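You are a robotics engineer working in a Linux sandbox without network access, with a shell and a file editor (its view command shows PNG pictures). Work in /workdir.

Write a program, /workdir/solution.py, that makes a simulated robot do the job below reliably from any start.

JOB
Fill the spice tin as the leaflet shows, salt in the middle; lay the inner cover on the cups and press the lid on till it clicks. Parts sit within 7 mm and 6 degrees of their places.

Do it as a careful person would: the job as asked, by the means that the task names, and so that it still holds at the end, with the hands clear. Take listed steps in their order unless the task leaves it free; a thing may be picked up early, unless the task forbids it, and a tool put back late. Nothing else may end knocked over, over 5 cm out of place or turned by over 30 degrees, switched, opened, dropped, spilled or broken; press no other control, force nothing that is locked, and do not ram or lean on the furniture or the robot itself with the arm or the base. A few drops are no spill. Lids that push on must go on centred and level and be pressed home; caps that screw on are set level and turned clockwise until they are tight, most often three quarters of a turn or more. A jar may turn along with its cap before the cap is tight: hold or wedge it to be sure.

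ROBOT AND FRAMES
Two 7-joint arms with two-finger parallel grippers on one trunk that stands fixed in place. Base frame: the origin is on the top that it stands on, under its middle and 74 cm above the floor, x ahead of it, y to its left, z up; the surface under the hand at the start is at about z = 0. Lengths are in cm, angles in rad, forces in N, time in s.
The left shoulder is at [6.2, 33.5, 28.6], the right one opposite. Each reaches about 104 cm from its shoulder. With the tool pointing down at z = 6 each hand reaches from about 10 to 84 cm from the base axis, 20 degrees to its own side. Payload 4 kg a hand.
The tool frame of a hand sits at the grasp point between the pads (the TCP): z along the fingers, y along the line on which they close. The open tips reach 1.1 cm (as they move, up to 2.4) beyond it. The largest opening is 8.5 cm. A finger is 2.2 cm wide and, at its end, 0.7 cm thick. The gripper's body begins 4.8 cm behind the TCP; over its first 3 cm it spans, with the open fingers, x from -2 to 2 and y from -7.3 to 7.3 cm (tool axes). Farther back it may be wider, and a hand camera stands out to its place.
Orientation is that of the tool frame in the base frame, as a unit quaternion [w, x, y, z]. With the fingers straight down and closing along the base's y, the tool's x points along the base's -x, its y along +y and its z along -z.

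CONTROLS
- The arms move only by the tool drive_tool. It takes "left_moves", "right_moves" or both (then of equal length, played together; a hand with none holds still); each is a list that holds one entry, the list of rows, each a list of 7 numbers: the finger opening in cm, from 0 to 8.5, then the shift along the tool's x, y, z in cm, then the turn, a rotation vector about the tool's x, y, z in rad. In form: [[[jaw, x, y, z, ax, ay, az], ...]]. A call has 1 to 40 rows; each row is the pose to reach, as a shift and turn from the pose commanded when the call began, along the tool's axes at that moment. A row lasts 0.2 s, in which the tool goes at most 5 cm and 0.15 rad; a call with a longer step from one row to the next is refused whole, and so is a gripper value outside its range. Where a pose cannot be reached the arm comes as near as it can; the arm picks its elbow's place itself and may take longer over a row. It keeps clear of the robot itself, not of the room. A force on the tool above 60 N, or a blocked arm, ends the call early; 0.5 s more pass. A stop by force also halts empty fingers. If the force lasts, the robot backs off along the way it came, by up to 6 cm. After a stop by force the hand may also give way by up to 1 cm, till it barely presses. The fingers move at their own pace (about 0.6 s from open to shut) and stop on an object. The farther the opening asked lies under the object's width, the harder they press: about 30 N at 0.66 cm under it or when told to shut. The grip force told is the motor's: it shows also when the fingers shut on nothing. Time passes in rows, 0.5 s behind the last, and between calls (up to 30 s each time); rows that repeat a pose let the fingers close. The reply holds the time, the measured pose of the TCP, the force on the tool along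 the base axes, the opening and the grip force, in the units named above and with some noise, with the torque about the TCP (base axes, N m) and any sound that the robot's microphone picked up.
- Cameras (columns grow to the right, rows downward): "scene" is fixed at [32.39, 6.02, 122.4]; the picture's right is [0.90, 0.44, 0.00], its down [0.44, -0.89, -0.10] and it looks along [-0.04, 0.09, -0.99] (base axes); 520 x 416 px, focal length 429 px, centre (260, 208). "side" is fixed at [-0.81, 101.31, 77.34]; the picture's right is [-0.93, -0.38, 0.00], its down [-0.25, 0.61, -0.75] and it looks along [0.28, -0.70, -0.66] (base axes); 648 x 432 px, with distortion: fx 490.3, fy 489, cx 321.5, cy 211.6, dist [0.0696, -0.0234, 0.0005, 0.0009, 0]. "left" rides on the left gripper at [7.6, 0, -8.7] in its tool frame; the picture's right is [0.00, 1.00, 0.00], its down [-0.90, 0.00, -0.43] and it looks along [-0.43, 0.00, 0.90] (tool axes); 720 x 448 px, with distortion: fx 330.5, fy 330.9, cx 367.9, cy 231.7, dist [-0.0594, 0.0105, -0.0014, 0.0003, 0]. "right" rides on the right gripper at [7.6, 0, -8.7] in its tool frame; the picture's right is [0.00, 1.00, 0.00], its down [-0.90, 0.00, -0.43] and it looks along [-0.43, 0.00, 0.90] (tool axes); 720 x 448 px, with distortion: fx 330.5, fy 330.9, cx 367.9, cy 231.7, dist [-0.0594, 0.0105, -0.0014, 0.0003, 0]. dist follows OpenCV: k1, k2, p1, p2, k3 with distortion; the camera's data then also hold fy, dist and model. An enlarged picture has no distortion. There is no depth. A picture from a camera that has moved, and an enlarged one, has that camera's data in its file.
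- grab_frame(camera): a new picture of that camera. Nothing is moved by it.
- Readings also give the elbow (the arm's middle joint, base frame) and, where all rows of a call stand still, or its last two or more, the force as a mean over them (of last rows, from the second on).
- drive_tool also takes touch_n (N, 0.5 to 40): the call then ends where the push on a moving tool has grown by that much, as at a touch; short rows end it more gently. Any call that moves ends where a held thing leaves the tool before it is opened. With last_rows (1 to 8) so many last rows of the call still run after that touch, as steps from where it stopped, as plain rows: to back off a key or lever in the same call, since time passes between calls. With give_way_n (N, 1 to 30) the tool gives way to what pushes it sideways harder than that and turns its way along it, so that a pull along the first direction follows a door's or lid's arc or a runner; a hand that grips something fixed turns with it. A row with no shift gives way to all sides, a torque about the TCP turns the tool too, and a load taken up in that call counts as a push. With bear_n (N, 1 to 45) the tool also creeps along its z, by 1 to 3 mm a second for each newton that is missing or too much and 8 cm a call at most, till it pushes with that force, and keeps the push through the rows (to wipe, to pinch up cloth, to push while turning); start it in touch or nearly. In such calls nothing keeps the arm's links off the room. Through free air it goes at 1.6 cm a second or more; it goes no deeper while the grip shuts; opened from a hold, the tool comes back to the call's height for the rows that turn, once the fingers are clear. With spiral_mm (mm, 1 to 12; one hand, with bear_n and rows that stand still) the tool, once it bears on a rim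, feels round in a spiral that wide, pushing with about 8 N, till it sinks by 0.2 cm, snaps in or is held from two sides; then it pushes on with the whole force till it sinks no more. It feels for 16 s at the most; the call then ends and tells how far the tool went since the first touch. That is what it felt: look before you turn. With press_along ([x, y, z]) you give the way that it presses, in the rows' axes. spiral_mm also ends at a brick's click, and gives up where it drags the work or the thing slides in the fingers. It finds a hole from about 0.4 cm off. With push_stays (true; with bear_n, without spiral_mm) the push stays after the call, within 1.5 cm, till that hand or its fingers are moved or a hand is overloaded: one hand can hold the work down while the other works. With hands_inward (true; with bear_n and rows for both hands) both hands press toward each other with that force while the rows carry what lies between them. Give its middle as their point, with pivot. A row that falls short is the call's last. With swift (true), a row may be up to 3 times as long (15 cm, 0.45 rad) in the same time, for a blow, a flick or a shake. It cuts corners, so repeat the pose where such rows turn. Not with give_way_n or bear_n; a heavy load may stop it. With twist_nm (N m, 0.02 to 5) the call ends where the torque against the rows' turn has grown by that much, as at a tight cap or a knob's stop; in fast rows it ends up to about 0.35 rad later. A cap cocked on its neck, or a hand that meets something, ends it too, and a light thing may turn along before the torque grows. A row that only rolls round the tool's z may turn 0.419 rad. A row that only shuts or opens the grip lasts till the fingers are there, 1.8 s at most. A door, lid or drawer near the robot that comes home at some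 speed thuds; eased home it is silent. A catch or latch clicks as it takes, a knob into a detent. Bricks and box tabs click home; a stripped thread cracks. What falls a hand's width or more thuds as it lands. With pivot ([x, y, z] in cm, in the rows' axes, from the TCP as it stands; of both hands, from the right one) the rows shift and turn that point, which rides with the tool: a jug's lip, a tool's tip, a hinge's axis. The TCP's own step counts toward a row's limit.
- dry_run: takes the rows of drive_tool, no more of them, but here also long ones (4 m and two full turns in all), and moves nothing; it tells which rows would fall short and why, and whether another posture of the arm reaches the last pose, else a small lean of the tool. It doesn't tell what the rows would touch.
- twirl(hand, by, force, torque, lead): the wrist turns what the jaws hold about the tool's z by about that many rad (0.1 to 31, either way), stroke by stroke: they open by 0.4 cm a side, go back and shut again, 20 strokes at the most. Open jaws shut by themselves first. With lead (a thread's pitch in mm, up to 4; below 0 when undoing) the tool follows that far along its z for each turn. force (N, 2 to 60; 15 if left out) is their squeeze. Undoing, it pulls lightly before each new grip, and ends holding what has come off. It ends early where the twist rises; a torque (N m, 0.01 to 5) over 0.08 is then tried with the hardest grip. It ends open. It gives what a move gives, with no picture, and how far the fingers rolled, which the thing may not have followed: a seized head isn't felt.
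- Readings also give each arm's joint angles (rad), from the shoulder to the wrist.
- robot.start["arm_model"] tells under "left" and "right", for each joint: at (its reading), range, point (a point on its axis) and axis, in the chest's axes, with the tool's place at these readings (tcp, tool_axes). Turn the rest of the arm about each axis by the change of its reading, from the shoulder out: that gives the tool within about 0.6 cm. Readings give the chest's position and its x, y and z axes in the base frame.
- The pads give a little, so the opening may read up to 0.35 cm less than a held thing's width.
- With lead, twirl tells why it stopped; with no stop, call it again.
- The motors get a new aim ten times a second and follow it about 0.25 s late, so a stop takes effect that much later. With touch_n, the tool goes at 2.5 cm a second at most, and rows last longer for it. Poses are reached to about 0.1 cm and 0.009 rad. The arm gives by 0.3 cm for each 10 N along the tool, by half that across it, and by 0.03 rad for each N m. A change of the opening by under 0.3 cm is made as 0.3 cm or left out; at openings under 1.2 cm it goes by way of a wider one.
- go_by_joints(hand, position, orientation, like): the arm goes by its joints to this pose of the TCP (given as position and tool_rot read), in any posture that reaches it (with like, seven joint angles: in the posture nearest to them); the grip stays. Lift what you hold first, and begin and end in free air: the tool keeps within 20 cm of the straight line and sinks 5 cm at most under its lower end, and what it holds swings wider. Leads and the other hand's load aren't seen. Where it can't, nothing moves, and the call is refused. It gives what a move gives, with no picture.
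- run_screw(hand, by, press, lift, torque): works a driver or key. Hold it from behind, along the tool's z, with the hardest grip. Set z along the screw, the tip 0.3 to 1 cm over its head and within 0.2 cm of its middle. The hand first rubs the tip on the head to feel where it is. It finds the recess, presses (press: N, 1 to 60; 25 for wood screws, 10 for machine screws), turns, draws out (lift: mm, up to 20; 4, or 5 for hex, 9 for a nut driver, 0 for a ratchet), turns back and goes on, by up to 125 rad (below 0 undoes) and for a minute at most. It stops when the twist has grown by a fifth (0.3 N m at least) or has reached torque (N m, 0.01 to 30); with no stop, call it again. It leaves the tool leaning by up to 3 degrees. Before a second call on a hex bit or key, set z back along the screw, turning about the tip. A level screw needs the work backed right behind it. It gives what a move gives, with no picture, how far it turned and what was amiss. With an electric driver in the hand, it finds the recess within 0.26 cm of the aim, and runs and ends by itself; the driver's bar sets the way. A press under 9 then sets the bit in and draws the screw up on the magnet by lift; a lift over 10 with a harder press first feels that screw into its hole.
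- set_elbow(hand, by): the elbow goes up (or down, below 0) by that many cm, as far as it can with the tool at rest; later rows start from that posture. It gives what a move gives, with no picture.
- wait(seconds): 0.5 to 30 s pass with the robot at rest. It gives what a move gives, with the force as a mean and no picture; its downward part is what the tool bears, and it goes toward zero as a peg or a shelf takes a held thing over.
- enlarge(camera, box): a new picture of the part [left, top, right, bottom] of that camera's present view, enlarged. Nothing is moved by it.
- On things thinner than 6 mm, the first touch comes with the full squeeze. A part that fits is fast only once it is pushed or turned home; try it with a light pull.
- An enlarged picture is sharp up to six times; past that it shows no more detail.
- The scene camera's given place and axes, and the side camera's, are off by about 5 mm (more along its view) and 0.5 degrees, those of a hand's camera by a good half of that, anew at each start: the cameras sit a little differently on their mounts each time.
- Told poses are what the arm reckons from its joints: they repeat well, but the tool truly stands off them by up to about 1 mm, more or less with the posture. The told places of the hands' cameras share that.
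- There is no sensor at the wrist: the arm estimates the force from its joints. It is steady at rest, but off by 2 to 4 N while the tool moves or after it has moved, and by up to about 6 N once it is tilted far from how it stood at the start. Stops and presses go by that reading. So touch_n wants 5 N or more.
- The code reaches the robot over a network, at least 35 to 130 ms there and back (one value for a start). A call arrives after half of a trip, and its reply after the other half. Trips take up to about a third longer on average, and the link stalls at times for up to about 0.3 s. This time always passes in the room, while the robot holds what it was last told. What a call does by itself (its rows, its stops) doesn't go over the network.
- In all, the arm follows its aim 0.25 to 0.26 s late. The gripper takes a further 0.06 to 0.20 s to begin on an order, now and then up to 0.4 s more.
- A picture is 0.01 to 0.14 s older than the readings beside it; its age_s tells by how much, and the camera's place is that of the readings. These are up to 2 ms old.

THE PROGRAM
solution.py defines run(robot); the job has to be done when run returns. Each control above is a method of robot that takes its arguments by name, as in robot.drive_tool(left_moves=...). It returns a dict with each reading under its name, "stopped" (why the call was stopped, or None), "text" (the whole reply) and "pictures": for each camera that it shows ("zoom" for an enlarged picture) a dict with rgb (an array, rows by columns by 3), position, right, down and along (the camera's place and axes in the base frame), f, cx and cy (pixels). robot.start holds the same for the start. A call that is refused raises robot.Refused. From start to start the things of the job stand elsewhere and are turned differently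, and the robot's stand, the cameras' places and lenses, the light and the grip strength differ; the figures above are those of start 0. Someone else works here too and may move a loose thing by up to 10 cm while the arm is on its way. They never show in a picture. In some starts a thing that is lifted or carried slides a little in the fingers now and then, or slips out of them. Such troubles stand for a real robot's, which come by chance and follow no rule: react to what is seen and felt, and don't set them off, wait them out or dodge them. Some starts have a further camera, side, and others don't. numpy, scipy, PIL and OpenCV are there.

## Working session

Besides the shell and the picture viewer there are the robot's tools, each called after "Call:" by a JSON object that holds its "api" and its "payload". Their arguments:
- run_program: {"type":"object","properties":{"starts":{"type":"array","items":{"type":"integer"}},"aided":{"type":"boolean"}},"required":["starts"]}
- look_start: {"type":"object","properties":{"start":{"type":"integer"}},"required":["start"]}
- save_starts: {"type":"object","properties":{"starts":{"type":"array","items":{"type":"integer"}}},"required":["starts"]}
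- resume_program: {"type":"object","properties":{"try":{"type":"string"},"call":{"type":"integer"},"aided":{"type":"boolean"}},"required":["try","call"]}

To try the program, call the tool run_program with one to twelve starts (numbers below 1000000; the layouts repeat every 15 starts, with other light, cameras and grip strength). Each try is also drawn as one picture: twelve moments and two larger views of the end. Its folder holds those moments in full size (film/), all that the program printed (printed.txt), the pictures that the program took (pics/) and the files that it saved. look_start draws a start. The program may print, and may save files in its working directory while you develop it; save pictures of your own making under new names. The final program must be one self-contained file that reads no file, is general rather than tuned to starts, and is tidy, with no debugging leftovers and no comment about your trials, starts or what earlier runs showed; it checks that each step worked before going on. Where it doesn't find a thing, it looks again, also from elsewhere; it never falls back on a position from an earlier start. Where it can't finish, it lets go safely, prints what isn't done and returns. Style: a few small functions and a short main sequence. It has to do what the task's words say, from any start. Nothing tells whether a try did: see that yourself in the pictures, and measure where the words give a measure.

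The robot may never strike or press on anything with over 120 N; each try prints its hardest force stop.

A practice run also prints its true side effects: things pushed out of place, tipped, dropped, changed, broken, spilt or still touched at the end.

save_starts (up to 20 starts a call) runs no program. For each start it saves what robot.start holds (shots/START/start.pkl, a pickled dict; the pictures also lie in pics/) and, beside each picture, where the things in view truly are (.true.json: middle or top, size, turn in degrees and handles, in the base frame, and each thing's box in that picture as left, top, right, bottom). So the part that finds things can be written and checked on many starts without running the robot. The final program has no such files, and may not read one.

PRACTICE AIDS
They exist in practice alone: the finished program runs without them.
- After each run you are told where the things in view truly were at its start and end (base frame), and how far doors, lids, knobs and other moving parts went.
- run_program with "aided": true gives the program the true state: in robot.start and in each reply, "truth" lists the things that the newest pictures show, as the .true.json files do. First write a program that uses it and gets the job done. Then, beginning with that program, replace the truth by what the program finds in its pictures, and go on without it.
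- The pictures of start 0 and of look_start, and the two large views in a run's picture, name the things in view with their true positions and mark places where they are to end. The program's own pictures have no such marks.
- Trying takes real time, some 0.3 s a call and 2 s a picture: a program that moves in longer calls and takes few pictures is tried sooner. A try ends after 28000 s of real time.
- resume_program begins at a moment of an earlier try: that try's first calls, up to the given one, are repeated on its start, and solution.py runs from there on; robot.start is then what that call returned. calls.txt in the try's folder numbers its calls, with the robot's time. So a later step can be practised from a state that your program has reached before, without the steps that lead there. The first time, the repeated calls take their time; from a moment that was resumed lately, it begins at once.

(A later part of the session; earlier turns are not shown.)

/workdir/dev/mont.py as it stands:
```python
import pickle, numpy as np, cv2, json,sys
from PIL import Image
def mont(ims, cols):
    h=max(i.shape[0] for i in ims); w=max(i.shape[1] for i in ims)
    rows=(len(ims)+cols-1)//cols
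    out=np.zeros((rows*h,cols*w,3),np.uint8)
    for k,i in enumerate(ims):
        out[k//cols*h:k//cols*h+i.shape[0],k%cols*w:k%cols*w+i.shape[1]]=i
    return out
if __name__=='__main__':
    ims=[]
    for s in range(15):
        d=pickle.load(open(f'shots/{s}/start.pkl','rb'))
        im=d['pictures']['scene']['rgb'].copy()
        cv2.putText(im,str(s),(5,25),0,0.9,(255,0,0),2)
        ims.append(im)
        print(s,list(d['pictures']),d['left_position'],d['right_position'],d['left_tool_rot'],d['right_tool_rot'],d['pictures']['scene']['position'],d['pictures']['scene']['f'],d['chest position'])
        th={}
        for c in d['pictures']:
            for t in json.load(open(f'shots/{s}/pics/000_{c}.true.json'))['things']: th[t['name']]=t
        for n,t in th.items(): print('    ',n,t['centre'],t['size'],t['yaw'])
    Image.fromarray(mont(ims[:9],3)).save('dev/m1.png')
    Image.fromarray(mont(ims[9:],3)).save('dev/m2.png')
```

Call:
{"api": "run_program", "payload": {"starts": [0], "aided": true}}

```text
start 0: the program ran to its end; ended at 1 s after 9 calls; force stops 0; side effects: none; picture: runs/002_start0/film.png
truly, at the start (base frame, cm): spice tin middle [27.7, 20.7, 3.7], turned -94.0 degrees; salt cup middle [18.2, 43.4, 2.3], turned -93.0 degrees; turmeric cup middle [22.4, 4.3, 2.3], turned -98.0 degrees; chilli cup middle [32.8, 36.4, 2.3], turned -85.0 degrees; coriander cup middle [36.1, 3.3, 2.3], turned -89.0 degrees; mustard seed cup middle [41.1, 41.5, 2.3], turned -110.0 degrees; fennel cup middle [23.8, 35.3, 2.3], turned -83.0 degrees; cumin cup middle [17.5, -4.3, 2.3], turned -95.0 degrees; inner cover middle [33.6, 62.0, 1.0], turned -77.0 degrees; window lid middle [34.3, -23.3, 1.9], turned -109.0 degrees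; leaflet middle [60.8, 31.1, 13.3], turned -93.0 degrees
truly, at the end (base frame, cm): spice tin middle [27.7, 20.7, 3.7], turned -94.0 degrees; salt cup middle [18.2, 43.4, 2.3], turned -93.0 degrees; turmeric cup middle [22.4, 4.3, 2.3], turned -98.0 degrees; chilli cup middle [32.8, 36.4, 2.3], turned -85.0 degrees; coriander cup middle [36.1, 3.3, 2.3], turned -89.0 degrees; mustard seed cup middle [41.1, 41.5, 2.3], turned -110.0 degrees; fennel cup middle [23.8, 35.3, 2.3], turned -83.0 degrees; cumin cup middle [17.5, -4.3, 2.3], turned -95.0 degrees; inner cover middle [33.6, 62.0, 1.0], turned -77.0 degrees; window lid middle [34.3, -23.3, 1.9], turned -109.0 degrees; leaflet middle [60.8, 31.1, 13.3], turned -93.0 degrees
[{'name': 'spice tin', 'centre': [27.7, 20.7, 3.7], 'size': [18.3, 18.3, 7.4], 'yaw': -94.0, 'tilt': 0, 'foot_top_z': [0.0, 7.4]}, {'name': 'salt cup', 'centre': [18.2, 43.4, 2.3], 'size': [5.7, 5.7, 4.5], 'yaw': -93.0, 'tilt': 0, 'foot_top_z': [0.0, 4.5]}, {'name': 'turmeric cup', 'centre': [22.4, 4.3, 2.3], 'size': [5.7, 5.7, 4.5], 'yaw': -98.0, 'tilt': 0, 'foot_top_z': [0.0, 4.5]}, {'name': 'chilli cup', 'centre': [32.8, 36.4, 2.3], 'size': [5.7, 5.7, 4.5], 'yaw': -85.0, 'tilt': 0, 'foot_top_z': [0.0, 4.5]}, {'name': 'coriander cup', 'centre': [36.1, 3.3, 2.3], 'size': [5.7, 5.7, 4.5], 'yaw': -89.0, 'tilt': 0, 'foot_top_z': [0.0, 4.5]}, {'name': 'mustard seed cup', 'centre': [41.1, 41.5, 2.3], 'size': [5.7, 5.7, 4.5], 'yaw': -110.0, 'tilt': 0, 'foot_top_z': [0.0, 4.5]}, {'name': 'fennel cup', 'centre': [23.8, 35.3, 2.3], 'size': [5.7, 5.7, 4.5], 'yaw': -83.0, 'tilt': 0, 'foot_top_z': [0.0, 4.5]}, {'name': 'cumin cup', 'centre': [17.5, -4.3, 2.3], 'size': [5.7, 5.7, 4.5], 'yaw': -95.0, 'tilt': 0, 'foot_top_z': [0.0, 4.5]}, {'name': 'inner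 cover', 'centre': [33.6, 62.0, 1.0], 'size': [17.3, 17.3, 1.9], 'yaw': -77.0, 'tilt': 0, 'foot_top_z': [0.0, 1.9]}, {'name': 'window lid', 'centre': [34.3, -23.3, 1.9], 'size': [19.2, 19.2, 3.8], 'yaw': -109.0, 'tilt': 0, 'foot_top_z': [0.0, 3.8]}, {'name': 'leaflet', 'centre': [60.8, 31.1, 13.3], 'size': [42.0, 19.3, 26.5], 'yaw': -93.0, 'tilt': 0, 'foot_top_z': [0.0, 26.5]}]
{'position': array([ 32.39,   6.02, 122.4 ]), 'right': array([0.8993, 0.4373, 0.    ]), 'down': array([ 0.4351, -0.8948, -0.1007]), 'along': array([-0.044 ,  0.0906, -0.9949]), 'f': 992.2, 'cx': -80.9, 'cy': 203.4, 'age_s': 0.076, 'rgb': (416, 520, 3)}
dict_keys(['stopped', 'text', '2.31 times; it has an f, cx and cy of its own', 'truth', 'pictures'])
2.31 times; it has an f, cx and cy of its own
```

```bash
cd /workdir; ls -R runs/002_start0; cat runs/002_start0/calls.txt; python3 -c "
import sys; sys.path.insert(0,'dev')
from mont import *
import glob
f=sorted(glob.glob('runs/002_start0/pics/*zoom*.png'))
ims=[np.array(Image.open(x).convert('RGB')) for x in f]
print([i.shape for i in ims])
Image.fromarray(mont(ims[:4],2)).save('dev/m1.png')
Image.fromarray(mont(ims[4:],3)).save('dev/m2.png')
"
```

```text
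runs/002_start0:
calls.txt
film
film.png
pics
printed.txt
solution.py

runs/002_start0/film:
00_0s.png
01_0s.png
02_0s.png
03_0s.png
04_0s.png
05_0s.png
06_1s.png
07_1s.png
08_1s.png
09_1s.png
10_1s.png
11_1s.png

runs/002_start0/pics:
000_left.json
000_left.png
000_right.json
000_right.png
000_scene.json
000_scene.png
000_side.json
000_side.png
001_zoom.json
001_zoom.png
002_zoom.json
002_zoom.png
003_zoom.json
003_zoom.png
004_zoom.json
004_zoom.png
005_zoom.json
005_zoom.png
006_zoom.json
006_zoom.png
007_zoom.json
007_zoom.png
008_zoom.json
008_zoom.png
009_zoom.json
009_zoom.png
1 0.1 s enlarge
2 0.1 s enlarge
3 0.2 s enlarge
4 0.3 s enlarge
5 0.3 s enlarge
6 0.4 s enlarge
7 0.5 s enlarge
8 0.6 s enlarge
9 0.7 s enlarge
[(416, 520, 3), (436, 648, 3), (450, 720, 3), (450, 720, 3), (450, 720, 3), (450, 720, 3), (436, 648, 3), (436, 648, 3), (436, 648, 3)]
```

View /workdir/dev/m1.png

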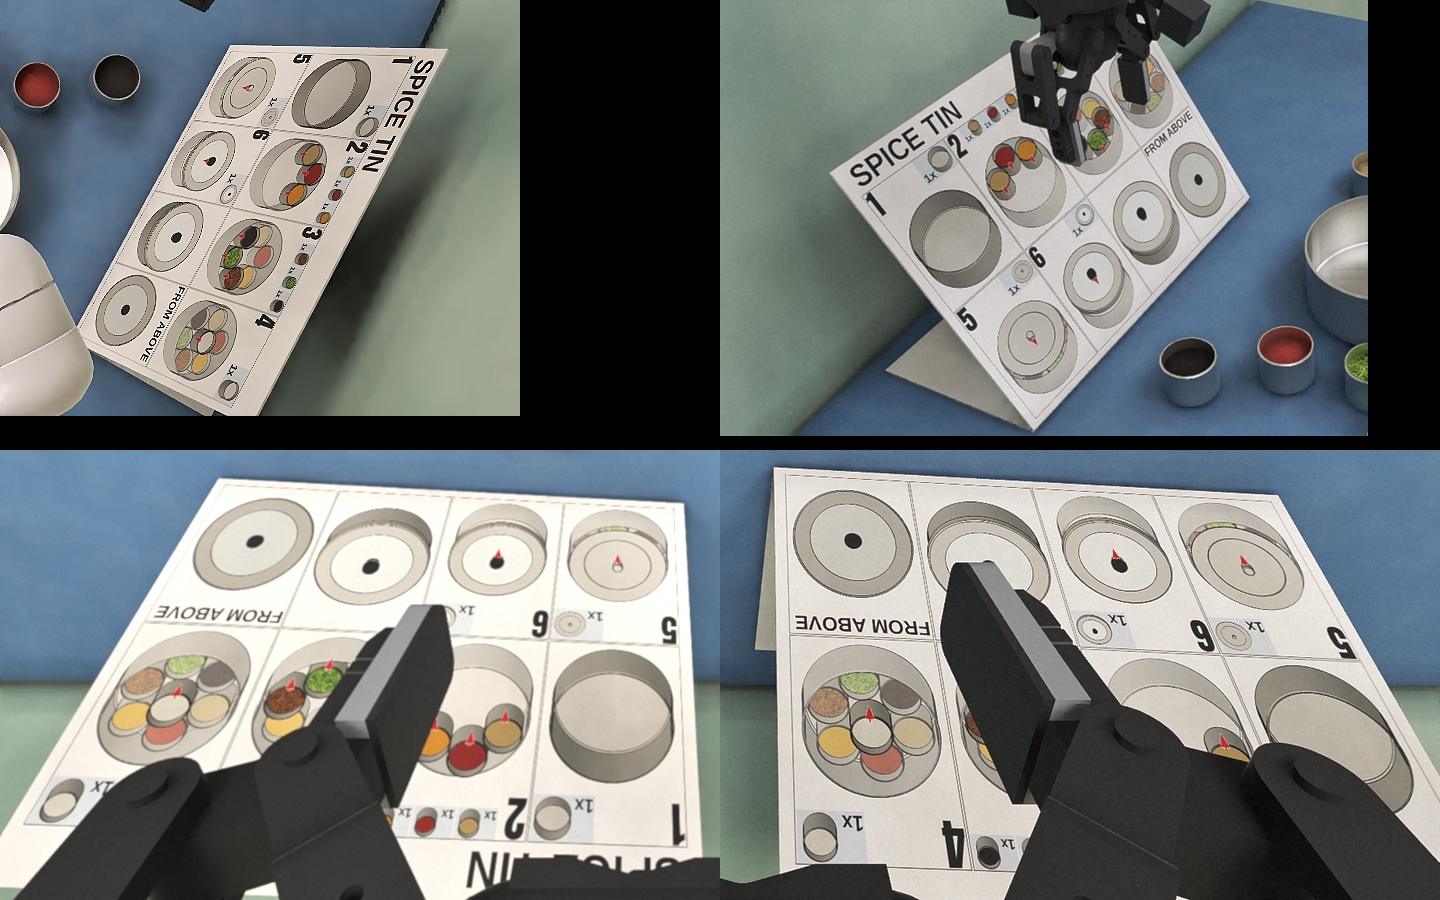

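View /workdir/dev/m2.png

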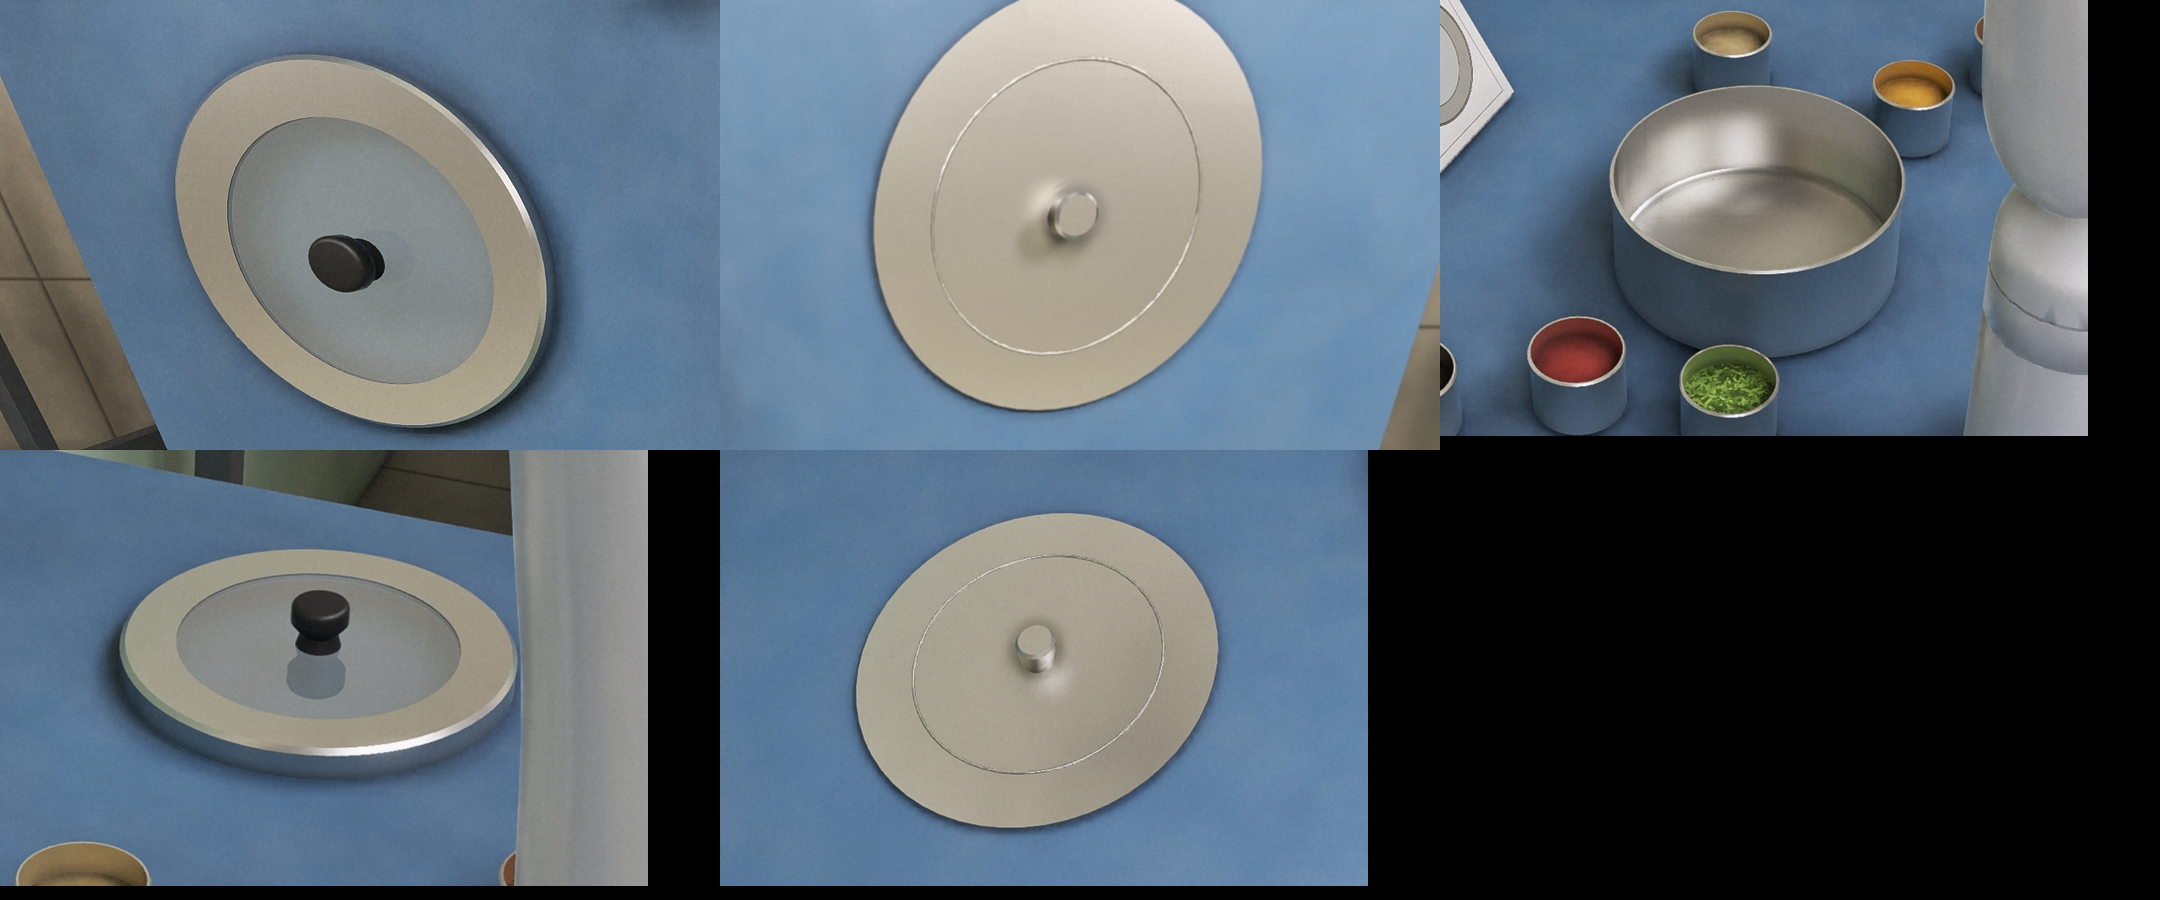

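View /workdir/runs/002_start0/film.png

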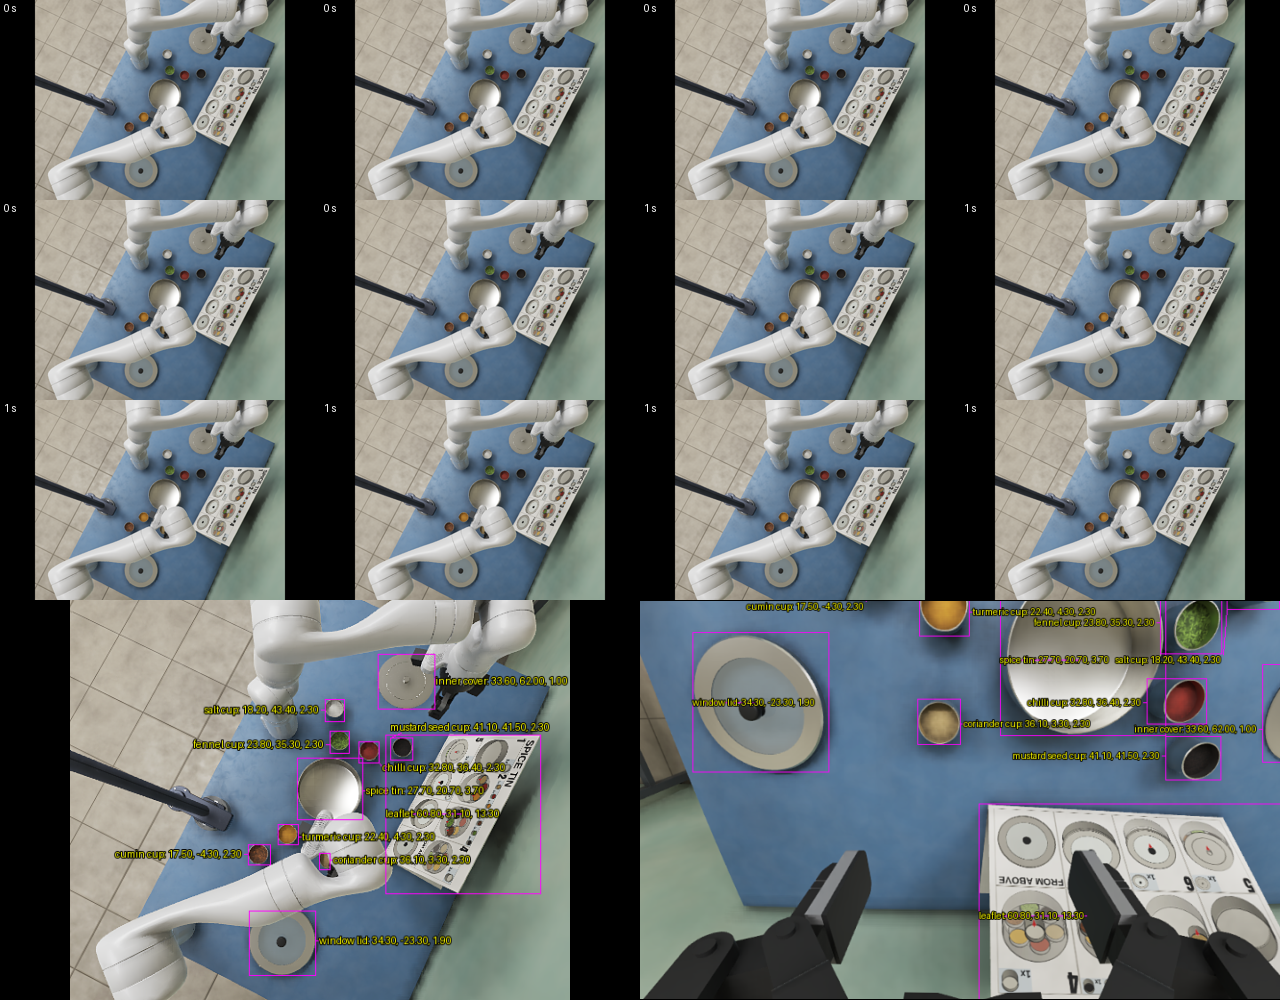

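```bash
cd /workdir; cat > dev/lib.py <<'E'
import numpy as np, time
from scipy.spatial.transform import Rotation as Rot
def qR(q): return Rot.from_quat([q[1],q[2],q[3],q[0]]).as_matrix()
def Rq(R):
    q=Rot.from_matrix(R).as_quat(); return [float(q[3]),float(q[0]),float(q[1]),float(q[2])]
DOWN=np.array([[-1.,0,0],[0,1,0],[0,0,-1]])
def tool(yaw=0,tilt=0):
    return Rot.from_euler('z',yaw).as_matrix()@DOWN@Rot.from_euler('y',tilt).as_matrix()
class H:
    def __init__(s,robot,name):
        s.r=robot; s.n=name; s.last=robot.start
        s.p=np.array(robot.start[name+'_position']); s.R=qR(robot.start[name+'_tool_rot']); s.jaw=8.5
    def rows(s,p,R,jaw,step=4.,hold=0):
        d=s.R.T@(np.array(p)-s.p); w=Rot.from_matrix(s.R.T@R).as_rotvec()
        n=int(max(1,np.ceil(np.linalg.norm(d)/step),np.ceil(np.linalg.norm(w)/.14)))
        rows=[[float(jaw)]+list(map(float,d*k/n))+list(map(float,w*k/n)) for k in range(1,n+1)]
        return rows+[rows[-1]]*hold
    def go(s,p=None,R=None,jaw=None,step=4.,hold=0,**kw):
        p=s.p if p is None else np.array(p,float); R=s.R if R is None else R; jaw=s.jaw if jaw is None else jaw
        t=time.time()
        r=s.r.drive_tool(**{s.n+'_moves':[s.rows(p,R,jaw,step,hold)]},**kw)
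        s.jaw=jaw; s.last=r
        if r['stopped'] or np.linalg.norm(np.array(r[s.n+'_position'])-p)>0.8:
            s.p=np.array(r[s.n+'_position']); s.R=qR(r[s.n+'_tool_rot'])
        else: s.p=p; s.R=R
        print('go',s.n,np.round(p,2),'->',r[s.n+'_position'],'w',r[s.n+'_grip_width'],'gf',r[s.n+'_finger_force'],'F',r[s.n+'_wrist_force'],'stop',r['stopped'],'t',r['clock'])
        return r
    def dry(s,p,R):
        d=s.R.T@(np.array(p)-s.p); w=Rot.from_matrix(s.R.T@R).as_rotvec()
        return s.r.dry_run(**{s.n+'_moves':[[[8.5]+list(map(float,d))+list(map(float,w))]]})
def things(r): return {t['name']:t for t in r['truth']}
E
cat > solution.py <<'E'
import sys; sys.path.insert(0,'/workdir/dev')
from lib import *
def run(robot):
    L=H(robot,'left'); R=H(robot,'right')
    r=R.go([30,-15,36])
    print(r['text']); print(r.keys(), r['pictures'].keys())
    for p in ([18.2,43.4,6],[25,43,6],[30,40,6]):
        r=L.dry(p,tool()); print(r)
    r=R.dry([18.2,43.4,6],tool()); print(r)
    r=R.dry([5,5,6],tool()); print(r)
    r=L.go([42,31,36],tool(0,0.))
    r=L.go([42,31,36],tool(np.pi/2,0.))
    r=L.go([40,31,36],tool(np.pi,0.))
    print(r['text'])
    r=L.go([42,31,30],tool(np.pi,0.8))
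    print(r['text'])
    r=robot.grab_frame(camera='left'); print(r['text'],r.keys())
    r=robot.enlarge(camera='scene',box=[335,130,495,305])
E
```

```text
(no output)
```

Call:
{"api": "run_program", "payload": {"starts": [0], "aided": true}}

```text
start 0: the program ran to its end; ended at 9 s after 12 calls; force stops 0; side effects: none; picture: runs/003_start0/film.png
truly, at the start (base frame, cm): spice tin middle [27.7, 20.7, 3.7], turned -94.0 degrees; salt cup middle [18.2, 43.4, 2.3], turned -93.0 degrees; turmeric cup middle [22.4, 4.3, 2.3], turned -98.0 degrees; chilli cup middle [32.8, 36.4, 2.3], turned -85.0 degrees; coriander cup middle [36.1, 3.3, 2.3], turned -89.0 degrees; mustard seed cup middle [41.1, 41.5, 2.3], turned -110.0 degrees; fennel cup middle [23.8, 35.3, 2.3], turned -83.0 degrees; cumin cup middle [17.5, -4.3, 2.3], turned -95.0 degrees; inner cover middle [33.6, 62.0, 1.0], turned -77.0 degrees; window lid middle [34.3, -23.3, 1.9], turned -109.0 degrees; leaflet middle [60.8, 31.1, 13.3], turned -93.0 degrees
truly, at the end (base frame, cm): spice tin middle [27.7, 20.7, 3.7], turned -94.0 degrees; salt cup middle [18.2, 43.4, 2.3], turned -93.0 degrees; turmeric cup middle [22.4, 4.3, 2.3], turned -98.0 degrees; chilli cup middle [32.8, 36.4, 2.3], turned -85.0 degrees; coriander cup middle [36.1, 3.3, 2.3], turned -89.0 degrees; mustard seed cup middle [41.1, 41.5, 2.3], turned -110.0 degrees; fennel cup middle [23.8, 35.3, 2.3], turned -83.0 degrees; cumin cup middle [17.5, -4.3, 2.3], turned -95.0 degrees; inner cover middle [33.6, 62.0, 1.0], turned -77.0 degrees; window lid middle [34.3, -23.3, 1.9], turned -109.0 degrees; leaflet middle [60.8, 31.1, 13.3], turned -93.0 degrees
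109.0, 'tilt': 0, 'foot_top_z': [0.0, 3.8]}, {'name': 'leaflet', 'centre': [60.8, 31.1, 13.3], 'size': [42.0, 19.3, 26.5], 'yaw': -93.0, 'tilt': 0, 'foot_top_z': [0.0, 26.5]}], 'pictures': {}}
go left [42. 31. 36.] -> [42.02, 31.01, 36.02] w 8.53 gf 0.1 F [-0.8, 1.3, -1.3] stop None t 4.6
go left [42. 31. 36.] -> [41.95, 31.09, 35.97] w 8.53 gf 0.1 F [0.2, -0.3, -1.7] stop None t 7.0
go left [40. 31. 36.] -> [41.89, 31.18, 35.82] w 8.53 gf 0.1 F [1.0, -0.4, -1.5] stop None t 7.8
clock: 7.8
left_position: [41.89, 31.18, 35.82]
left_tool_rot: [0.001, -0.479, 0.878, 0.001]
left_wrist_force: [1.0, -0.4, -1.5]
left_wrist_torque: [0.02, -0.1, 0.1]
left_grip_width: 8.53
left_finger_force: 0.1
left_joint angles: [0.918, 0.949, 2.203, 1.6, -0.834, 2.049, -3.06]
left_elbow: [28.19, 6.5, 52.7]
left hand out of reach, approached as far as the arm can: row 1 (row 1: joint 6, 7 at its end (1 is at the shoulder); short by 0.1 cm and 0.122 rad)
right_position: [30.02, -14.93, 35.96]
right_tool_rot: [0.0, 0.0, 1.0, 0.0]
right_wrist_force: [-1.2, -0.2, 0.0]
right_wrist_torque: [-0.13, -0.15, -0.13]
right_grip_width: 8.53
right_finger_force: 0.1
right_joint angles: [0.681, -0.028, 0.04, 1.717, 0.002, 1.452, 2.499]
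right_elbow: [5.41, -34.11, 70.6]
left joints allow a turn about the tool's z of: [6.283, 0.0]
chest position: [0.0, 0.01, 28.58]
chest axes: [[1.0, 0.0, 0.0], [0.0, 1.0, 0.0], [0.0, 0.0, 1.0]]
go left [42. 31. 30.] -> [41.85, 31.23, 35.82] w 8.53 gf 0.2 F [0.6, 0.4, 0.0] stop None t 8.5
clock: 8.5
left_position: [41.85, 31.23, 35.82]
left_tool_rot: [0.001, -0.483, 0.875, -0.004]
left_wrist_force: [0.6, 0.4, 0.0]
left_wrist_torque: [-0.06, -0.09, 0.15]
left_grip_width: 8.53
left_finger_force: 0.2
left_joint angles: [0.915, 0.946, 2.203, 1.606, -0.838, 2.051, -3.063]
left_elbow: [28.3, 6.7, 52.81]
left hand out of reach, approached as far as the arm can: row 1 (row 1: joint 6, 7 at its end (1 is at the shoulder); short by 0.3 cm and 0.14 rad)
right_position: [30.02, -14.94, 35.96]
right_tool_rot: [0.0, 0.0, 1.0, 0.0]
right_wrist_force: [-1.2, -0.3, 0.0]
right_wrist_torque: [-0.14, -0.18, -0.12]
right_grip_width: 8.53
right_finger_force: 0.1
right_joint angles: [0.681, -0.028, 0.04, 1.717, 0.002, 1.452, 2.499]
right_elbow: [5.41, -34.11, 70.6]
left joints allow a turn about the tool's z of: [6.283, 0.0]
chest position: [0.0, 0.01, 28.58]
chest axes: [[1.0, 0.0, 0.0], [0.0, 1.0, 0.0], [0.0, 0.0, 1.0]]
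taken dict_keys(['stopped', 'text', 'taken', 'truth', 'pictures'])
```

```bash
cd /workdir; sed "s/'truth': \[.*\], 'pictures'/TRUTH/" runs/003_start0/printed.txt | head -50; ls runs/003_start0/pics; cat runs/003_start0/calls.txt
```

```text
go right [ 30. -15.  36.] -> [30.02, -14.93, 35.96] w 8.53 gf 0.1 F [-1.3, -0.1, 0.1] stop None t 2.6
clock: 2.6
left_position: [41.58, 46.89, 35.18]
left_tool_rot: [0.0, -0.001, 1.0, 0.0]
left_wrist_force: [0.8, 0.1, -0.4]
left_wrist_torque: [-0.03, 0.07, 0.06]
left_grip_width: 8.53
left_finger_force: 0.1
left_joint angles: [0.318, 0.202, 0.867, 1.552, -0.155, 1.459, -2.587]
left_elbow: [14.69, 30.89, 69.69]
right_position: [30.02, -14.93, 35.96]
right_tool_rot: [0.0, 0.0, 1.0, 0.0]
right_wrist_force: [-1.3, -0.1, 0.1]
right_wrist_torque: [-0.13, -0.17, -0.1]
right_grip_width: 8.53
right_finger_force: 0.1
right_joint angles: [0.681, -0.028, 0.038, 1.717, 0.002, 1.454, 2.499]
right_elbow: [5.41, -34.09, 70.6]
right joints allow a turn about the tool's z of: [5.411, -0.524]
chest position: [0.0, 0.01, 28.58]
chest axes: [[1.0, 0.0, 0.0], [0.0, 1.0, 0.0], [0.0, 0.0, 1.0]]
dict_keys(['stopped', 'text', 'clock', 'left_position', 'left_tool_rot', 'left_wrist_force', 'left_wrist_torque', 'left_grip_width', 'left_finger_force', 'left_joint angles', 'left_elbow', 'right_position', 'right_tool_rot', 'right_wrist_force', 'right_wrist_torque', 'right_grip_width', 'right_finger_force', 'right_joint angles', 'right_elbow', "right joints allow a turn about the tool's z of", 'chest position', 'chest axes', 'truth', 'pictures']) dict_keys([])
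{'stopped': None, 'text': 'left hand would fall short: row 1 (row 1: joint 4 at its end (1 is at the shoulder); short by 7.7 cm and 0.0 rad; no clear posture reaches the last pose from here; it does with the tool turned by [-0.262, 0.0, 0.0] rad about the base axes)', 'left hand would fall short': 'row 1 (row 1: joint 4 at its end (1 is at the shoulder); short by 7.7 cm and 0.0 rad; no clear posture reaches the last pose from here; it does with the tool turned by [-0.262, 0.0, 0.0] rad about the base axes)', TRUTH: {}}
{'stopped': None, 'text': 'left hand would fall short: row 1 (row 1: joint 4 at its end (1 is at the shoulder); short by 2.0 cm and 0.0 rad; no clear posture reaches the last pose from here; it does with the tool turned by [-0.262, 0.0, 0.0] rad about the base axes)', 'left hand would fall short': 'row 1 (row 1: joint 4 at its end (1 is at the shoulder); short by 2.0 cm and 0.0 rad; no clear posture reaches the last pose from here; it does with the tool turned by [-0.262, 0.0, 0.0] rad about the base axes)', TRUTH: {}}
{'stopped': None, 'text': 'every row is in reach', 'every row is in reach': '', TRUTH: {}}
{'stopped': None, 'text': 'right hand would fall short: row 1 (row 1: the arm would meet the other arm; short by 14.0 cm and 0.0 rad; no clear posture reaches the last pose from here)', 'right hand would fall short': 'row 1 (row 1: the arm would meet the other arm; short by 14.0 cm and 0.0 rad; no clear posture reaches the last pose from here)', TRUTH: {}}
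{'stopped': None, 'text': "right hand would fall short: row 1 (row 1: the arm would meet the robot's body; short by 6.4 cm and 0.0 rad; no clear posture reaches the last pose from here; it does with the tool turned by [-0.262, 0.0, 0.0] rad about the base axes)", 'right hand would fall short': "row 1 (row 1: the arm would meet the robot's body; short by 6.4 cm and 0.0 rad; no clear posture reaches the last pose from here; it does with the tool turned by [-0.262, 0.0, 0.0] rad about the base axes)", TRUTH: {}}
go left [42. 31. 36.] -> [42.02, 31.01, 36.02] w 8.53 gf 0.1 F [-0.8, 1.3, -1.3] stop None t 4.6
go left [42. 31. 36.] -> [41.95, 31.09, 35.97] w 8.53 gf 0.1 F [0.2, -0.3, -1.7] stop None t 7.0
go left [40. 31. 36.] -> [41.89, 31.18, 35.82] w 8.53 gf 0.1 F [1.0, -0.4, -1.5] stop None t 7.8
clock: 7.8
left_position: [41.89, 31.18, 35.82]
left_tool_rot: [0.001, -0.479, 0.878, 0.001]
left_wrist_force: [1.0, -0.4, -1.5]
left_wrist_torque: [0.02, -0.1, 0.1]
left_grip_width: 8.53
left_finger_force: 0.1
left_joint angles: [0.918, 0.949, 2.203, 1.6, -0.834, 2.049, -3.06]
left_elbow: [28.19, 6.5, 52.7]
left hand out of reach, approached as far as the arm can: row 1 (row 1: joint 6, 7 at its end (1 is at the shoulder); short by 0.1 cm and 0.122 rad)
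right_position: [30.02, -14.93, 35.96]
right_tool_rot: [0.0, 0.0, 1.0, 0.0]
right_wrist_force: [-1.2, -0.2, 0.0]
right_wrist_torque: [-0.13, -0.15, -0.13]
right_grip_width: 8.53
right_finger_force: 0.1
right_joint angles: [0.681, -0.028, 0.04, 1.717, 0.002, 1.452, 2.499]
right_elbow: [5.41, -34.11, 70.6]
left joints allow a turn about the tool's z of: [6.283, 0.0]
chest position: [0.0, 0.01, 28.58]
000_left.json
000_left.png
000_right.json
000_right.png
000_scene.json
000_scene.png
000_side.json
000_side.png
012_left.json
012_left.png
013_zoom.json
013_zoom.png
1 2.6 s drive_tool
2 2.6 s dry_run
3 2.7 s dry_run
4 2.8 s dry_run
5 2.8 s dry_run
6 2.9 s dry_run
7 4.6 s drive_tool
8 7.0 s drive_tool
9 7.8 s drive_tool
10 8.5 s drive_tool
11 8.6 s grab_frame
12 8.7 s enlarge
```

```bash
cd /workdir; cat >> dev/lib.py <<'E'
def cam_dir(c,tilt=0):
    return tool(c-np.pi,tilt)
def turn_to(h,p,c0,c1,tilt=0,jaw=None):
    n=int(np.ceil(abs(c1-c0)/1.5)) or 1
    p0=h.p.copy()
    for k in range(1,n+1):
        r=h.go(p0+(np.array(p)-p0)*k/n,cam_dir(c0+(c1-c0)*k/n,tilt*k/n),jaw)
    return r
def touch(h,x,y,z0,z1,jaw,label):
    h.go([x,y,h.p[2]],jaw=jaw,hold=2)
    h.go([x,y,z0],hold=1)
    r=h.go([x,y,z1],step=0.1,touch_n=6)
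    print('TOUCH',label,jaw,r[h.n+'_position'],r[h.n+'_wrist_force'],r[h.n+'_grip_width'])
    r=h.r.wait(seconds=0.5)
    print('   rest',r[h.n+'_position'],r[h.n+'_wrist_force'])
    h.go([x,y,14])
E
cat > solution.py <<'E'
import sys; sys.path.insert(0,'/workdir/dev')
from lib import *
def run(robot):
    L=H(robot,'left'); R=H(robot,'right')
    T=things(robot.start)
    turn_to(L,[40,55,30],np.pi,3*np.pi/2)
    R.go([33,-8,20])
    robot.enlarge(camera='scene',box=[325,130,495,305])
    for jaw in (0,3.5,5.7,7,8.5):
        touch(R,33,-7,3.5,0,jaw,'table')
    x,y,_=T['coriander cup']['centre']
    touch(R,x,y,8,4.1,0,'fill')
    x,y,_=T['window lid']['centre']
    touch(R,x,y,7.5,4.5,0,'lid knob')
    touch(R,x+4,y,5.5,2.5,0,'lid window')
    touch(R,x+8,y,5.5,2.5,0,'lid ring')
    x,y,_=T['spice tin']['centre']
    touch(R,x,y,4,1.5,0,'tin floor')
    R.go([x,y,20],jaw=8.5,hold=3)
    robot.grab_frame(camera='right')
    R.go([x,y,12])
    robot.grab_frame(camera='right')
    R.go([x,y,20])
    R.go([40,15,30],tool(0,0))
    R.go([38,22,30],tool(0,-0.45))
    robot.grab_frame(camera='right')
E
```

```text
(no output)
```

Call:
{"api": "run_program", "payload": {"starts": [0], "aided": true}}

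```text
start 0: the program ran to its end; ended at 110 s after 62 calls; force stops 0; side effects: none; picture: runs/004_start0/film.png
truly, at the start (base frame, cm): spice tin middle [27.7, 20.7, 3.7], turned -94.0 degrees; salt cup middle [18.2, 43.4, 2.3], turned -93.0 degrees; turmeric cup middle [22.4, 4.3, 2.3], turned -98.0 degrees; chilli cup middle [32.8, 36.4, 2.3], turned -85.0 degrees; coriander cup middle [36.1, 3.3, 2.3], turned -89.0 degrees; mustard seed cup middle [41.1, 41.5, 2.3], turned -110.0 degrees; fennel cup middle [23.8, 35.3, 2.3], turned -83.0 degrees; cumin cup middle [17.5, -4.3, 2.3], turned -95.0 degrees; inner cover middle [33.6, 62.0, 1.0], turned -77.0 degrees; window lid middle [34.3, -23.3, 1.9], turned -109.0 degrees; leaflet middle [60.8, 31.1, 13.3], turned -93.0 degrees
truly, at the end (base frame, cm): spice tin middle [27.7, 20.7, 3.7], turned -94.0 degrees; salt cup middle [18.2, 43.4, 2.3], turned -93.0 degrees; turmeric cup middle [22.4, 4.3, 2.3], turned -98.0 degrees; chilli cup middle [32.8, 36.4, 2.3], turned -85.0 degrees; coriander cup middle [36.1, 3.3, 2.3], turned -89.0 degrees; mustard seed cup middle [41.1, 41.5, 2.3], turned -110.0 degrees; fennel cup middle [23.8, 35.3, 2.3], turned -83.0 degrees; cumin cup middle [17.5, -4.3, 2.3], turned -95.0 degrees; inner cover middle [33.6, 62.0, 1.0], turned -77.0 degrees; window lid middle [34.3, -23.3, 1.9], turned -109.0 degrees; leaflet middle [60.8, 31.1, 13.3], turned -93.0 degrees
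gf 24.1 F [-1.2, -0.8, -2.4] stop None t 76.5
go right [ 38.3 -23.3   5.5] -> [38.24, -23.32, 5.48] w 0.0 gf 24.1 F [0.3, -0.7, -0.3] stop None t 77.9
go right [ 38.3 -23.3   2.5] -> [38.3, -23.3, 3.96] w 0.0 gf 20.3 F [-0.5, -1.2, 0.1] stop stopped in row 19 (right hand): the force on the tool changed by as much as was asked; the commanded pose now lies on the row's line, as far along as the tool got t 82.3
TOUCH lid window 0 [38.3, -23.3, 3.96] [-0.5, -1.2, 0.1] 0.0
   rest [38.3, -23.31, 3.96] [-0.5, -1.3, -0.2]
go right [ 38.3 -23.3  14. ] -> [38.16, -23.27, 14.03] w 0.0 gf 24.2 F [-0.1, -1.2, -1.5] stop None t 84.5
go right [ 42.3 -23.3  14. ] -> [42.24, -23.32, 13.94] w 0.0 gf 24.1 F [-2.7, 0.3, -0.4] stop None t 85.7
go right [ 42.3 -23.3   5.5] -> [42.2, -23.3, 5.46] w 0.0 gf 24.6 F [0.0, -0.5, -0.3] stop None t 87.1
go right [ 42.3 -23.3   2.5] -> [42.25, -23.29, 3.96] w 0.0 gf 20.5 F [-0.3, -0.7, 0.1] stop stopped in row 19 (right hand): the force on the tool changed by as much as was asked; the commanded pose now lies on the row's line, as far along as the tool got t 91.4
TOUCH lid ring 0 [42.25, -23.29, 3.96] [-0.3, -0.7, 0.1] 0.0
   rest [42.25, -23.29, 3.96] [-0.5, -0.8, -0.1]
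go right [ 42.3 -23.3  14. ] -> [42.28, -23.32, 13.93] w 0.0 gf 23.8 F [-0.2, -1.4, -1.2] stop None t 93.6
go right [27.7 20.7 14. ] -> [28.49, 18.33, 13.95] w 0.0 gf 24.7 F [-0.3, -2.2, -1.8] stop None t 96.7
go right [27.7 20.7  4. ] -> [27.66, 20.68, 3.98] w 0.0 gf 24.4 F [-0.7, -1.1, -1.0] stop None t 98.2
go right [27.7 20.7  1.5] -> [27.68, 20.64, 2.8] w 0.0 gf 21.6 F [-0.4, -3.1, -0.9] stop stopped in row 17 (right hand): the force on the tool changed by as much as was asked; the commanded pose now lies on the row's line, as far along as the tool got t 102.2
TOUCH tin floor 0 [27.68, 20.64, 2.8] [-0.4, -3.1, -0.9] 0.0
   rest [27.68, 20.66, 2.8] [-0.3, -2.9, -1.0]
go right [27.7 20.7 14. ] -> [27.73, 20.71, 6.9] w 0.0 gf 23.6 F [-1.3, -1.8, -1.3] stop None t 104.2
go right [27.7 20.7 20. ] -> [27.72, 20.71, 6.86] w 8.53 gf 0.0 F [-1.3, -1.6, -1.3] stop None t 105.5
go right [27.7 20.7 12. ] -> [27.72, 20.71, 6.86] w 8.53 gf 0.1 F [-1.2, -1.5, -1.3] stop None t 106.3
go right [27.7 20.7 20. ] -> [27.72, 20.71, 6.86] w 8.53 gf 0.0 F [-1.3, -1.4, -1.3] stop None t 107.1
go right [40. 15. 30.] -> [29.48, 19.9, 10.2] w 8.53 gf 0.1 F [-2.5, -1.2, -0.7] stop None t 109.6
go right [38. 22. 30.] -> [29.44, 19.9, 10.17] w 8.53 gf 0.0 F [-2.7, -1.2, -0.7] stop None t 110.3
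```

```bash
cd /workdir; d=$(ls -d runs/* | tail -1); grep -A1 -B1 TOUCH $d/printed.txt; tail -5 $d/printed.txt; ls $d/pics
```

```text
go right [33. -7.  0.] -> [33.03, -7.01, 2.41] w 0.0 gf 24.4 F [-1.1, 0.1, 0.0] stop stopped in row 15 (right hand): the force on the tool changed by as much as was asked; the commanded pose now lies on the row's line, as far along as the tool got t 11.9
TOUCH table 0 [33.03, -7.01, 2.41] [-1.1, 0.1, 0.0] 0.0
   rest [33.03, -7.01, 2.42] [-1.0, 0.3, -0.2]
--
go right [33. -7.  0.] -> [32.97, -6.98, 2.34] w 3.48 gf 0.2 F [-0.1, -0.3, 0.2] stop stopped in row 15 (right hand): the force on the tool changed by as much as was asked; the commanded pose now lies on the row's line, as far along as the tool got t 20.7
TOUCH table 3.5 [32.97, -6.98, 2.34] [-0.1, -0.3, 0.2] 3.48
   rest [32.98, -6.98, 2.34] [-0.1, -0.3, 0.0]
--
go right [33. -7.  0.] -> [32.97, -7.03, 1.98] w 5.67 gf 0.9 F [-0.7, -0.1, 1.0] stop stopped in row 18 (right hand): the force on the tool changed by as much as was asked; the commanded pose now lies on the row's line, as far along as the tool got t 30.1
TOUCH table 5.7 [32.97, -7.03, 1.98] [-0.7, -0.1, 1.0] 5.67
   rest [32.98, -7.01, 1.99] [-0.4, -0.2, 0.8]
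--
go right [33. -7.  0.] -> [32.99, -6.97, 1.65] w 6.99 gf 0.3 F [-3.0, -1.7, -0.1] stop stopped in row 23 (right hand): the force on the tool changed by as much as was asked; the commanded pose now lies on the row's line, as far along as the tool got t 40.7
TOUCH table 7 [32.99, -6.97, 1.65] [-3.0, -1.7, -0.1] 6.99
   rest [33.0, -6.96, 1.65] [-3.0, -1.8, -0.2]
--
go right [33. -7.  0.] -> [33.05, -6.99, 1.11] w 8.53 gf 0.4 F [-0.7, -0.9, 1.3] stop stopped in row 26 (right hand): the force on the tool changed by as much as was asked; the commanded pose now lies on the row's line, as far along as the tool got t 51.9
TOUCH table 8.5 [33.05, -6.99, 1.11] [-0.7, -0.9, 1.3] 8.53
   rest [33.06, -6.99, 1.11] [-0.7, -0.9, 1.0]
--
go right [36.1  3.3  4.1] -> [36.06, 3.28, 5.48] w 0.0 gf 20.1 F [-1.2, -1.1, 1.7] stop stopped in row 29 (right hand): the force on the tool changed by as much as was asked; the commanded pose now lies on the row's line, as far along as the tool got t 63.4
TOUCH fill 0 [36.06, 3.28, 5.48] [-1.2, -1.1, 1.7] 0.0
   rest [36.07, 3.28, 5.48] [-1.1, -0.9, 1.2]
--
go right [ 34.3 -23.3   4.5] -> [34.35, -23.31, 6.19] w 0.0 gf 20.6 F [-1.3, -1.3, 0.2] stop stopped in row 18 (right hand): the force on the tool changed by as much as was asked; the commanded pose now lies on the row's line, as far along as the tool got t 73.3
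TOUCH lid knob 0 [34.35, -23.31, 6.19] [-1.3, -1.3, 0.2] 0.0
   rest [34.34, -23.31, 6.19] [-1.3, -1.2, -0.1]
--
go right [ 38.3 -23.3   2.5] -> [38.3, -23.3, 3.96] w 0.0 gf 20.3 F [-0.5, -1.2, 0.1] stop stopped in row 19 (right hand): the force on the tool changed by as much as was asked; the commanded pose now lies on the row's line, as far along as the tool got t 82.3
TOUCH lid window 0 [38.3, -23.3, 3.96] [-0.5, -1.2, 0.1] 0.0
   rest [38.3, -23.31, 3.96] [-0.5, -1.3, -0.2]
--
go right [ 42.3 -23.3   2.5] -> [42.25, -23.29, 3.96] w 0.0 gf 20.5 F [-0.3, -0.7, 0.1] stop stopped in row 19 (right hand): the force on the tool changed by as much as was asked; the commanded pose now lies on the row's line, as far along as the tool got t 91.4
TOUCH lid ring 0 [42.25, -23.29, 3.96] [-0.3, -0.7, 0.1] 0.0
   rest [42.25, -23.29, 3.96] [-0.5, -0.8, -0.1]
--
go right [27.7 20.7  1.5] -> [27.68, 20.64, 2.8] w 0.0 gf 21.6 F [-0.4, -3.1, -0.9] stop stopped in row 17 (right hand): the force on the tool changed by as much as was asked; the commanded pose now lies on the row's line, as far along as the tool got t 102.2
TOUCH tin floor 0 [27.68, 20.64, 2.8] [-0.4, -3.1, -0.9] 0.0
   rest [27.68, 20.66, 2.8] [-0.3, -2.9, -1.0]
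go right [27.7 20.7 20. ] -> [27.72, 20.71, 6.86] w 8.53 gf 0.0 F [-1.3, -1.6, -1.3] stop None t 105.5
go right [27.7 20.7 12. ] -> [27.72, 20.71, 6.86] w 8.53 gf 0.1 F [-1.2, -1.5, -1.3] stop None t 106.3
go right [27.7 20.7 20. ] -> [27.72, 20.71, 6.86] w 8.53 gf 0.0 F [-1.3, -1.4, -1.3] stop None t 107.1
go right [40. 15. 30.] -> [29.48, 19.9, 10.2] w 8.53 gf 0.1 F [-2.5, -1.2, -0.7] stop None t 109.6
go right [38. 22. 30.] -> [29.44, 19.9, 10.17] w 8.53 gf 0.0 F [-2.7, -1.2, -0.7] stop None t 110.3
000_left.json
000_left.png
000_right.json
000_right.png
000_scene.json
000_scene.png
000_side.json
000_side.png
005_zoom.json
005_zoom.png
073_right.json
073_right.png
075_right.json
075_right.png
080_right.json
080_right.png
```

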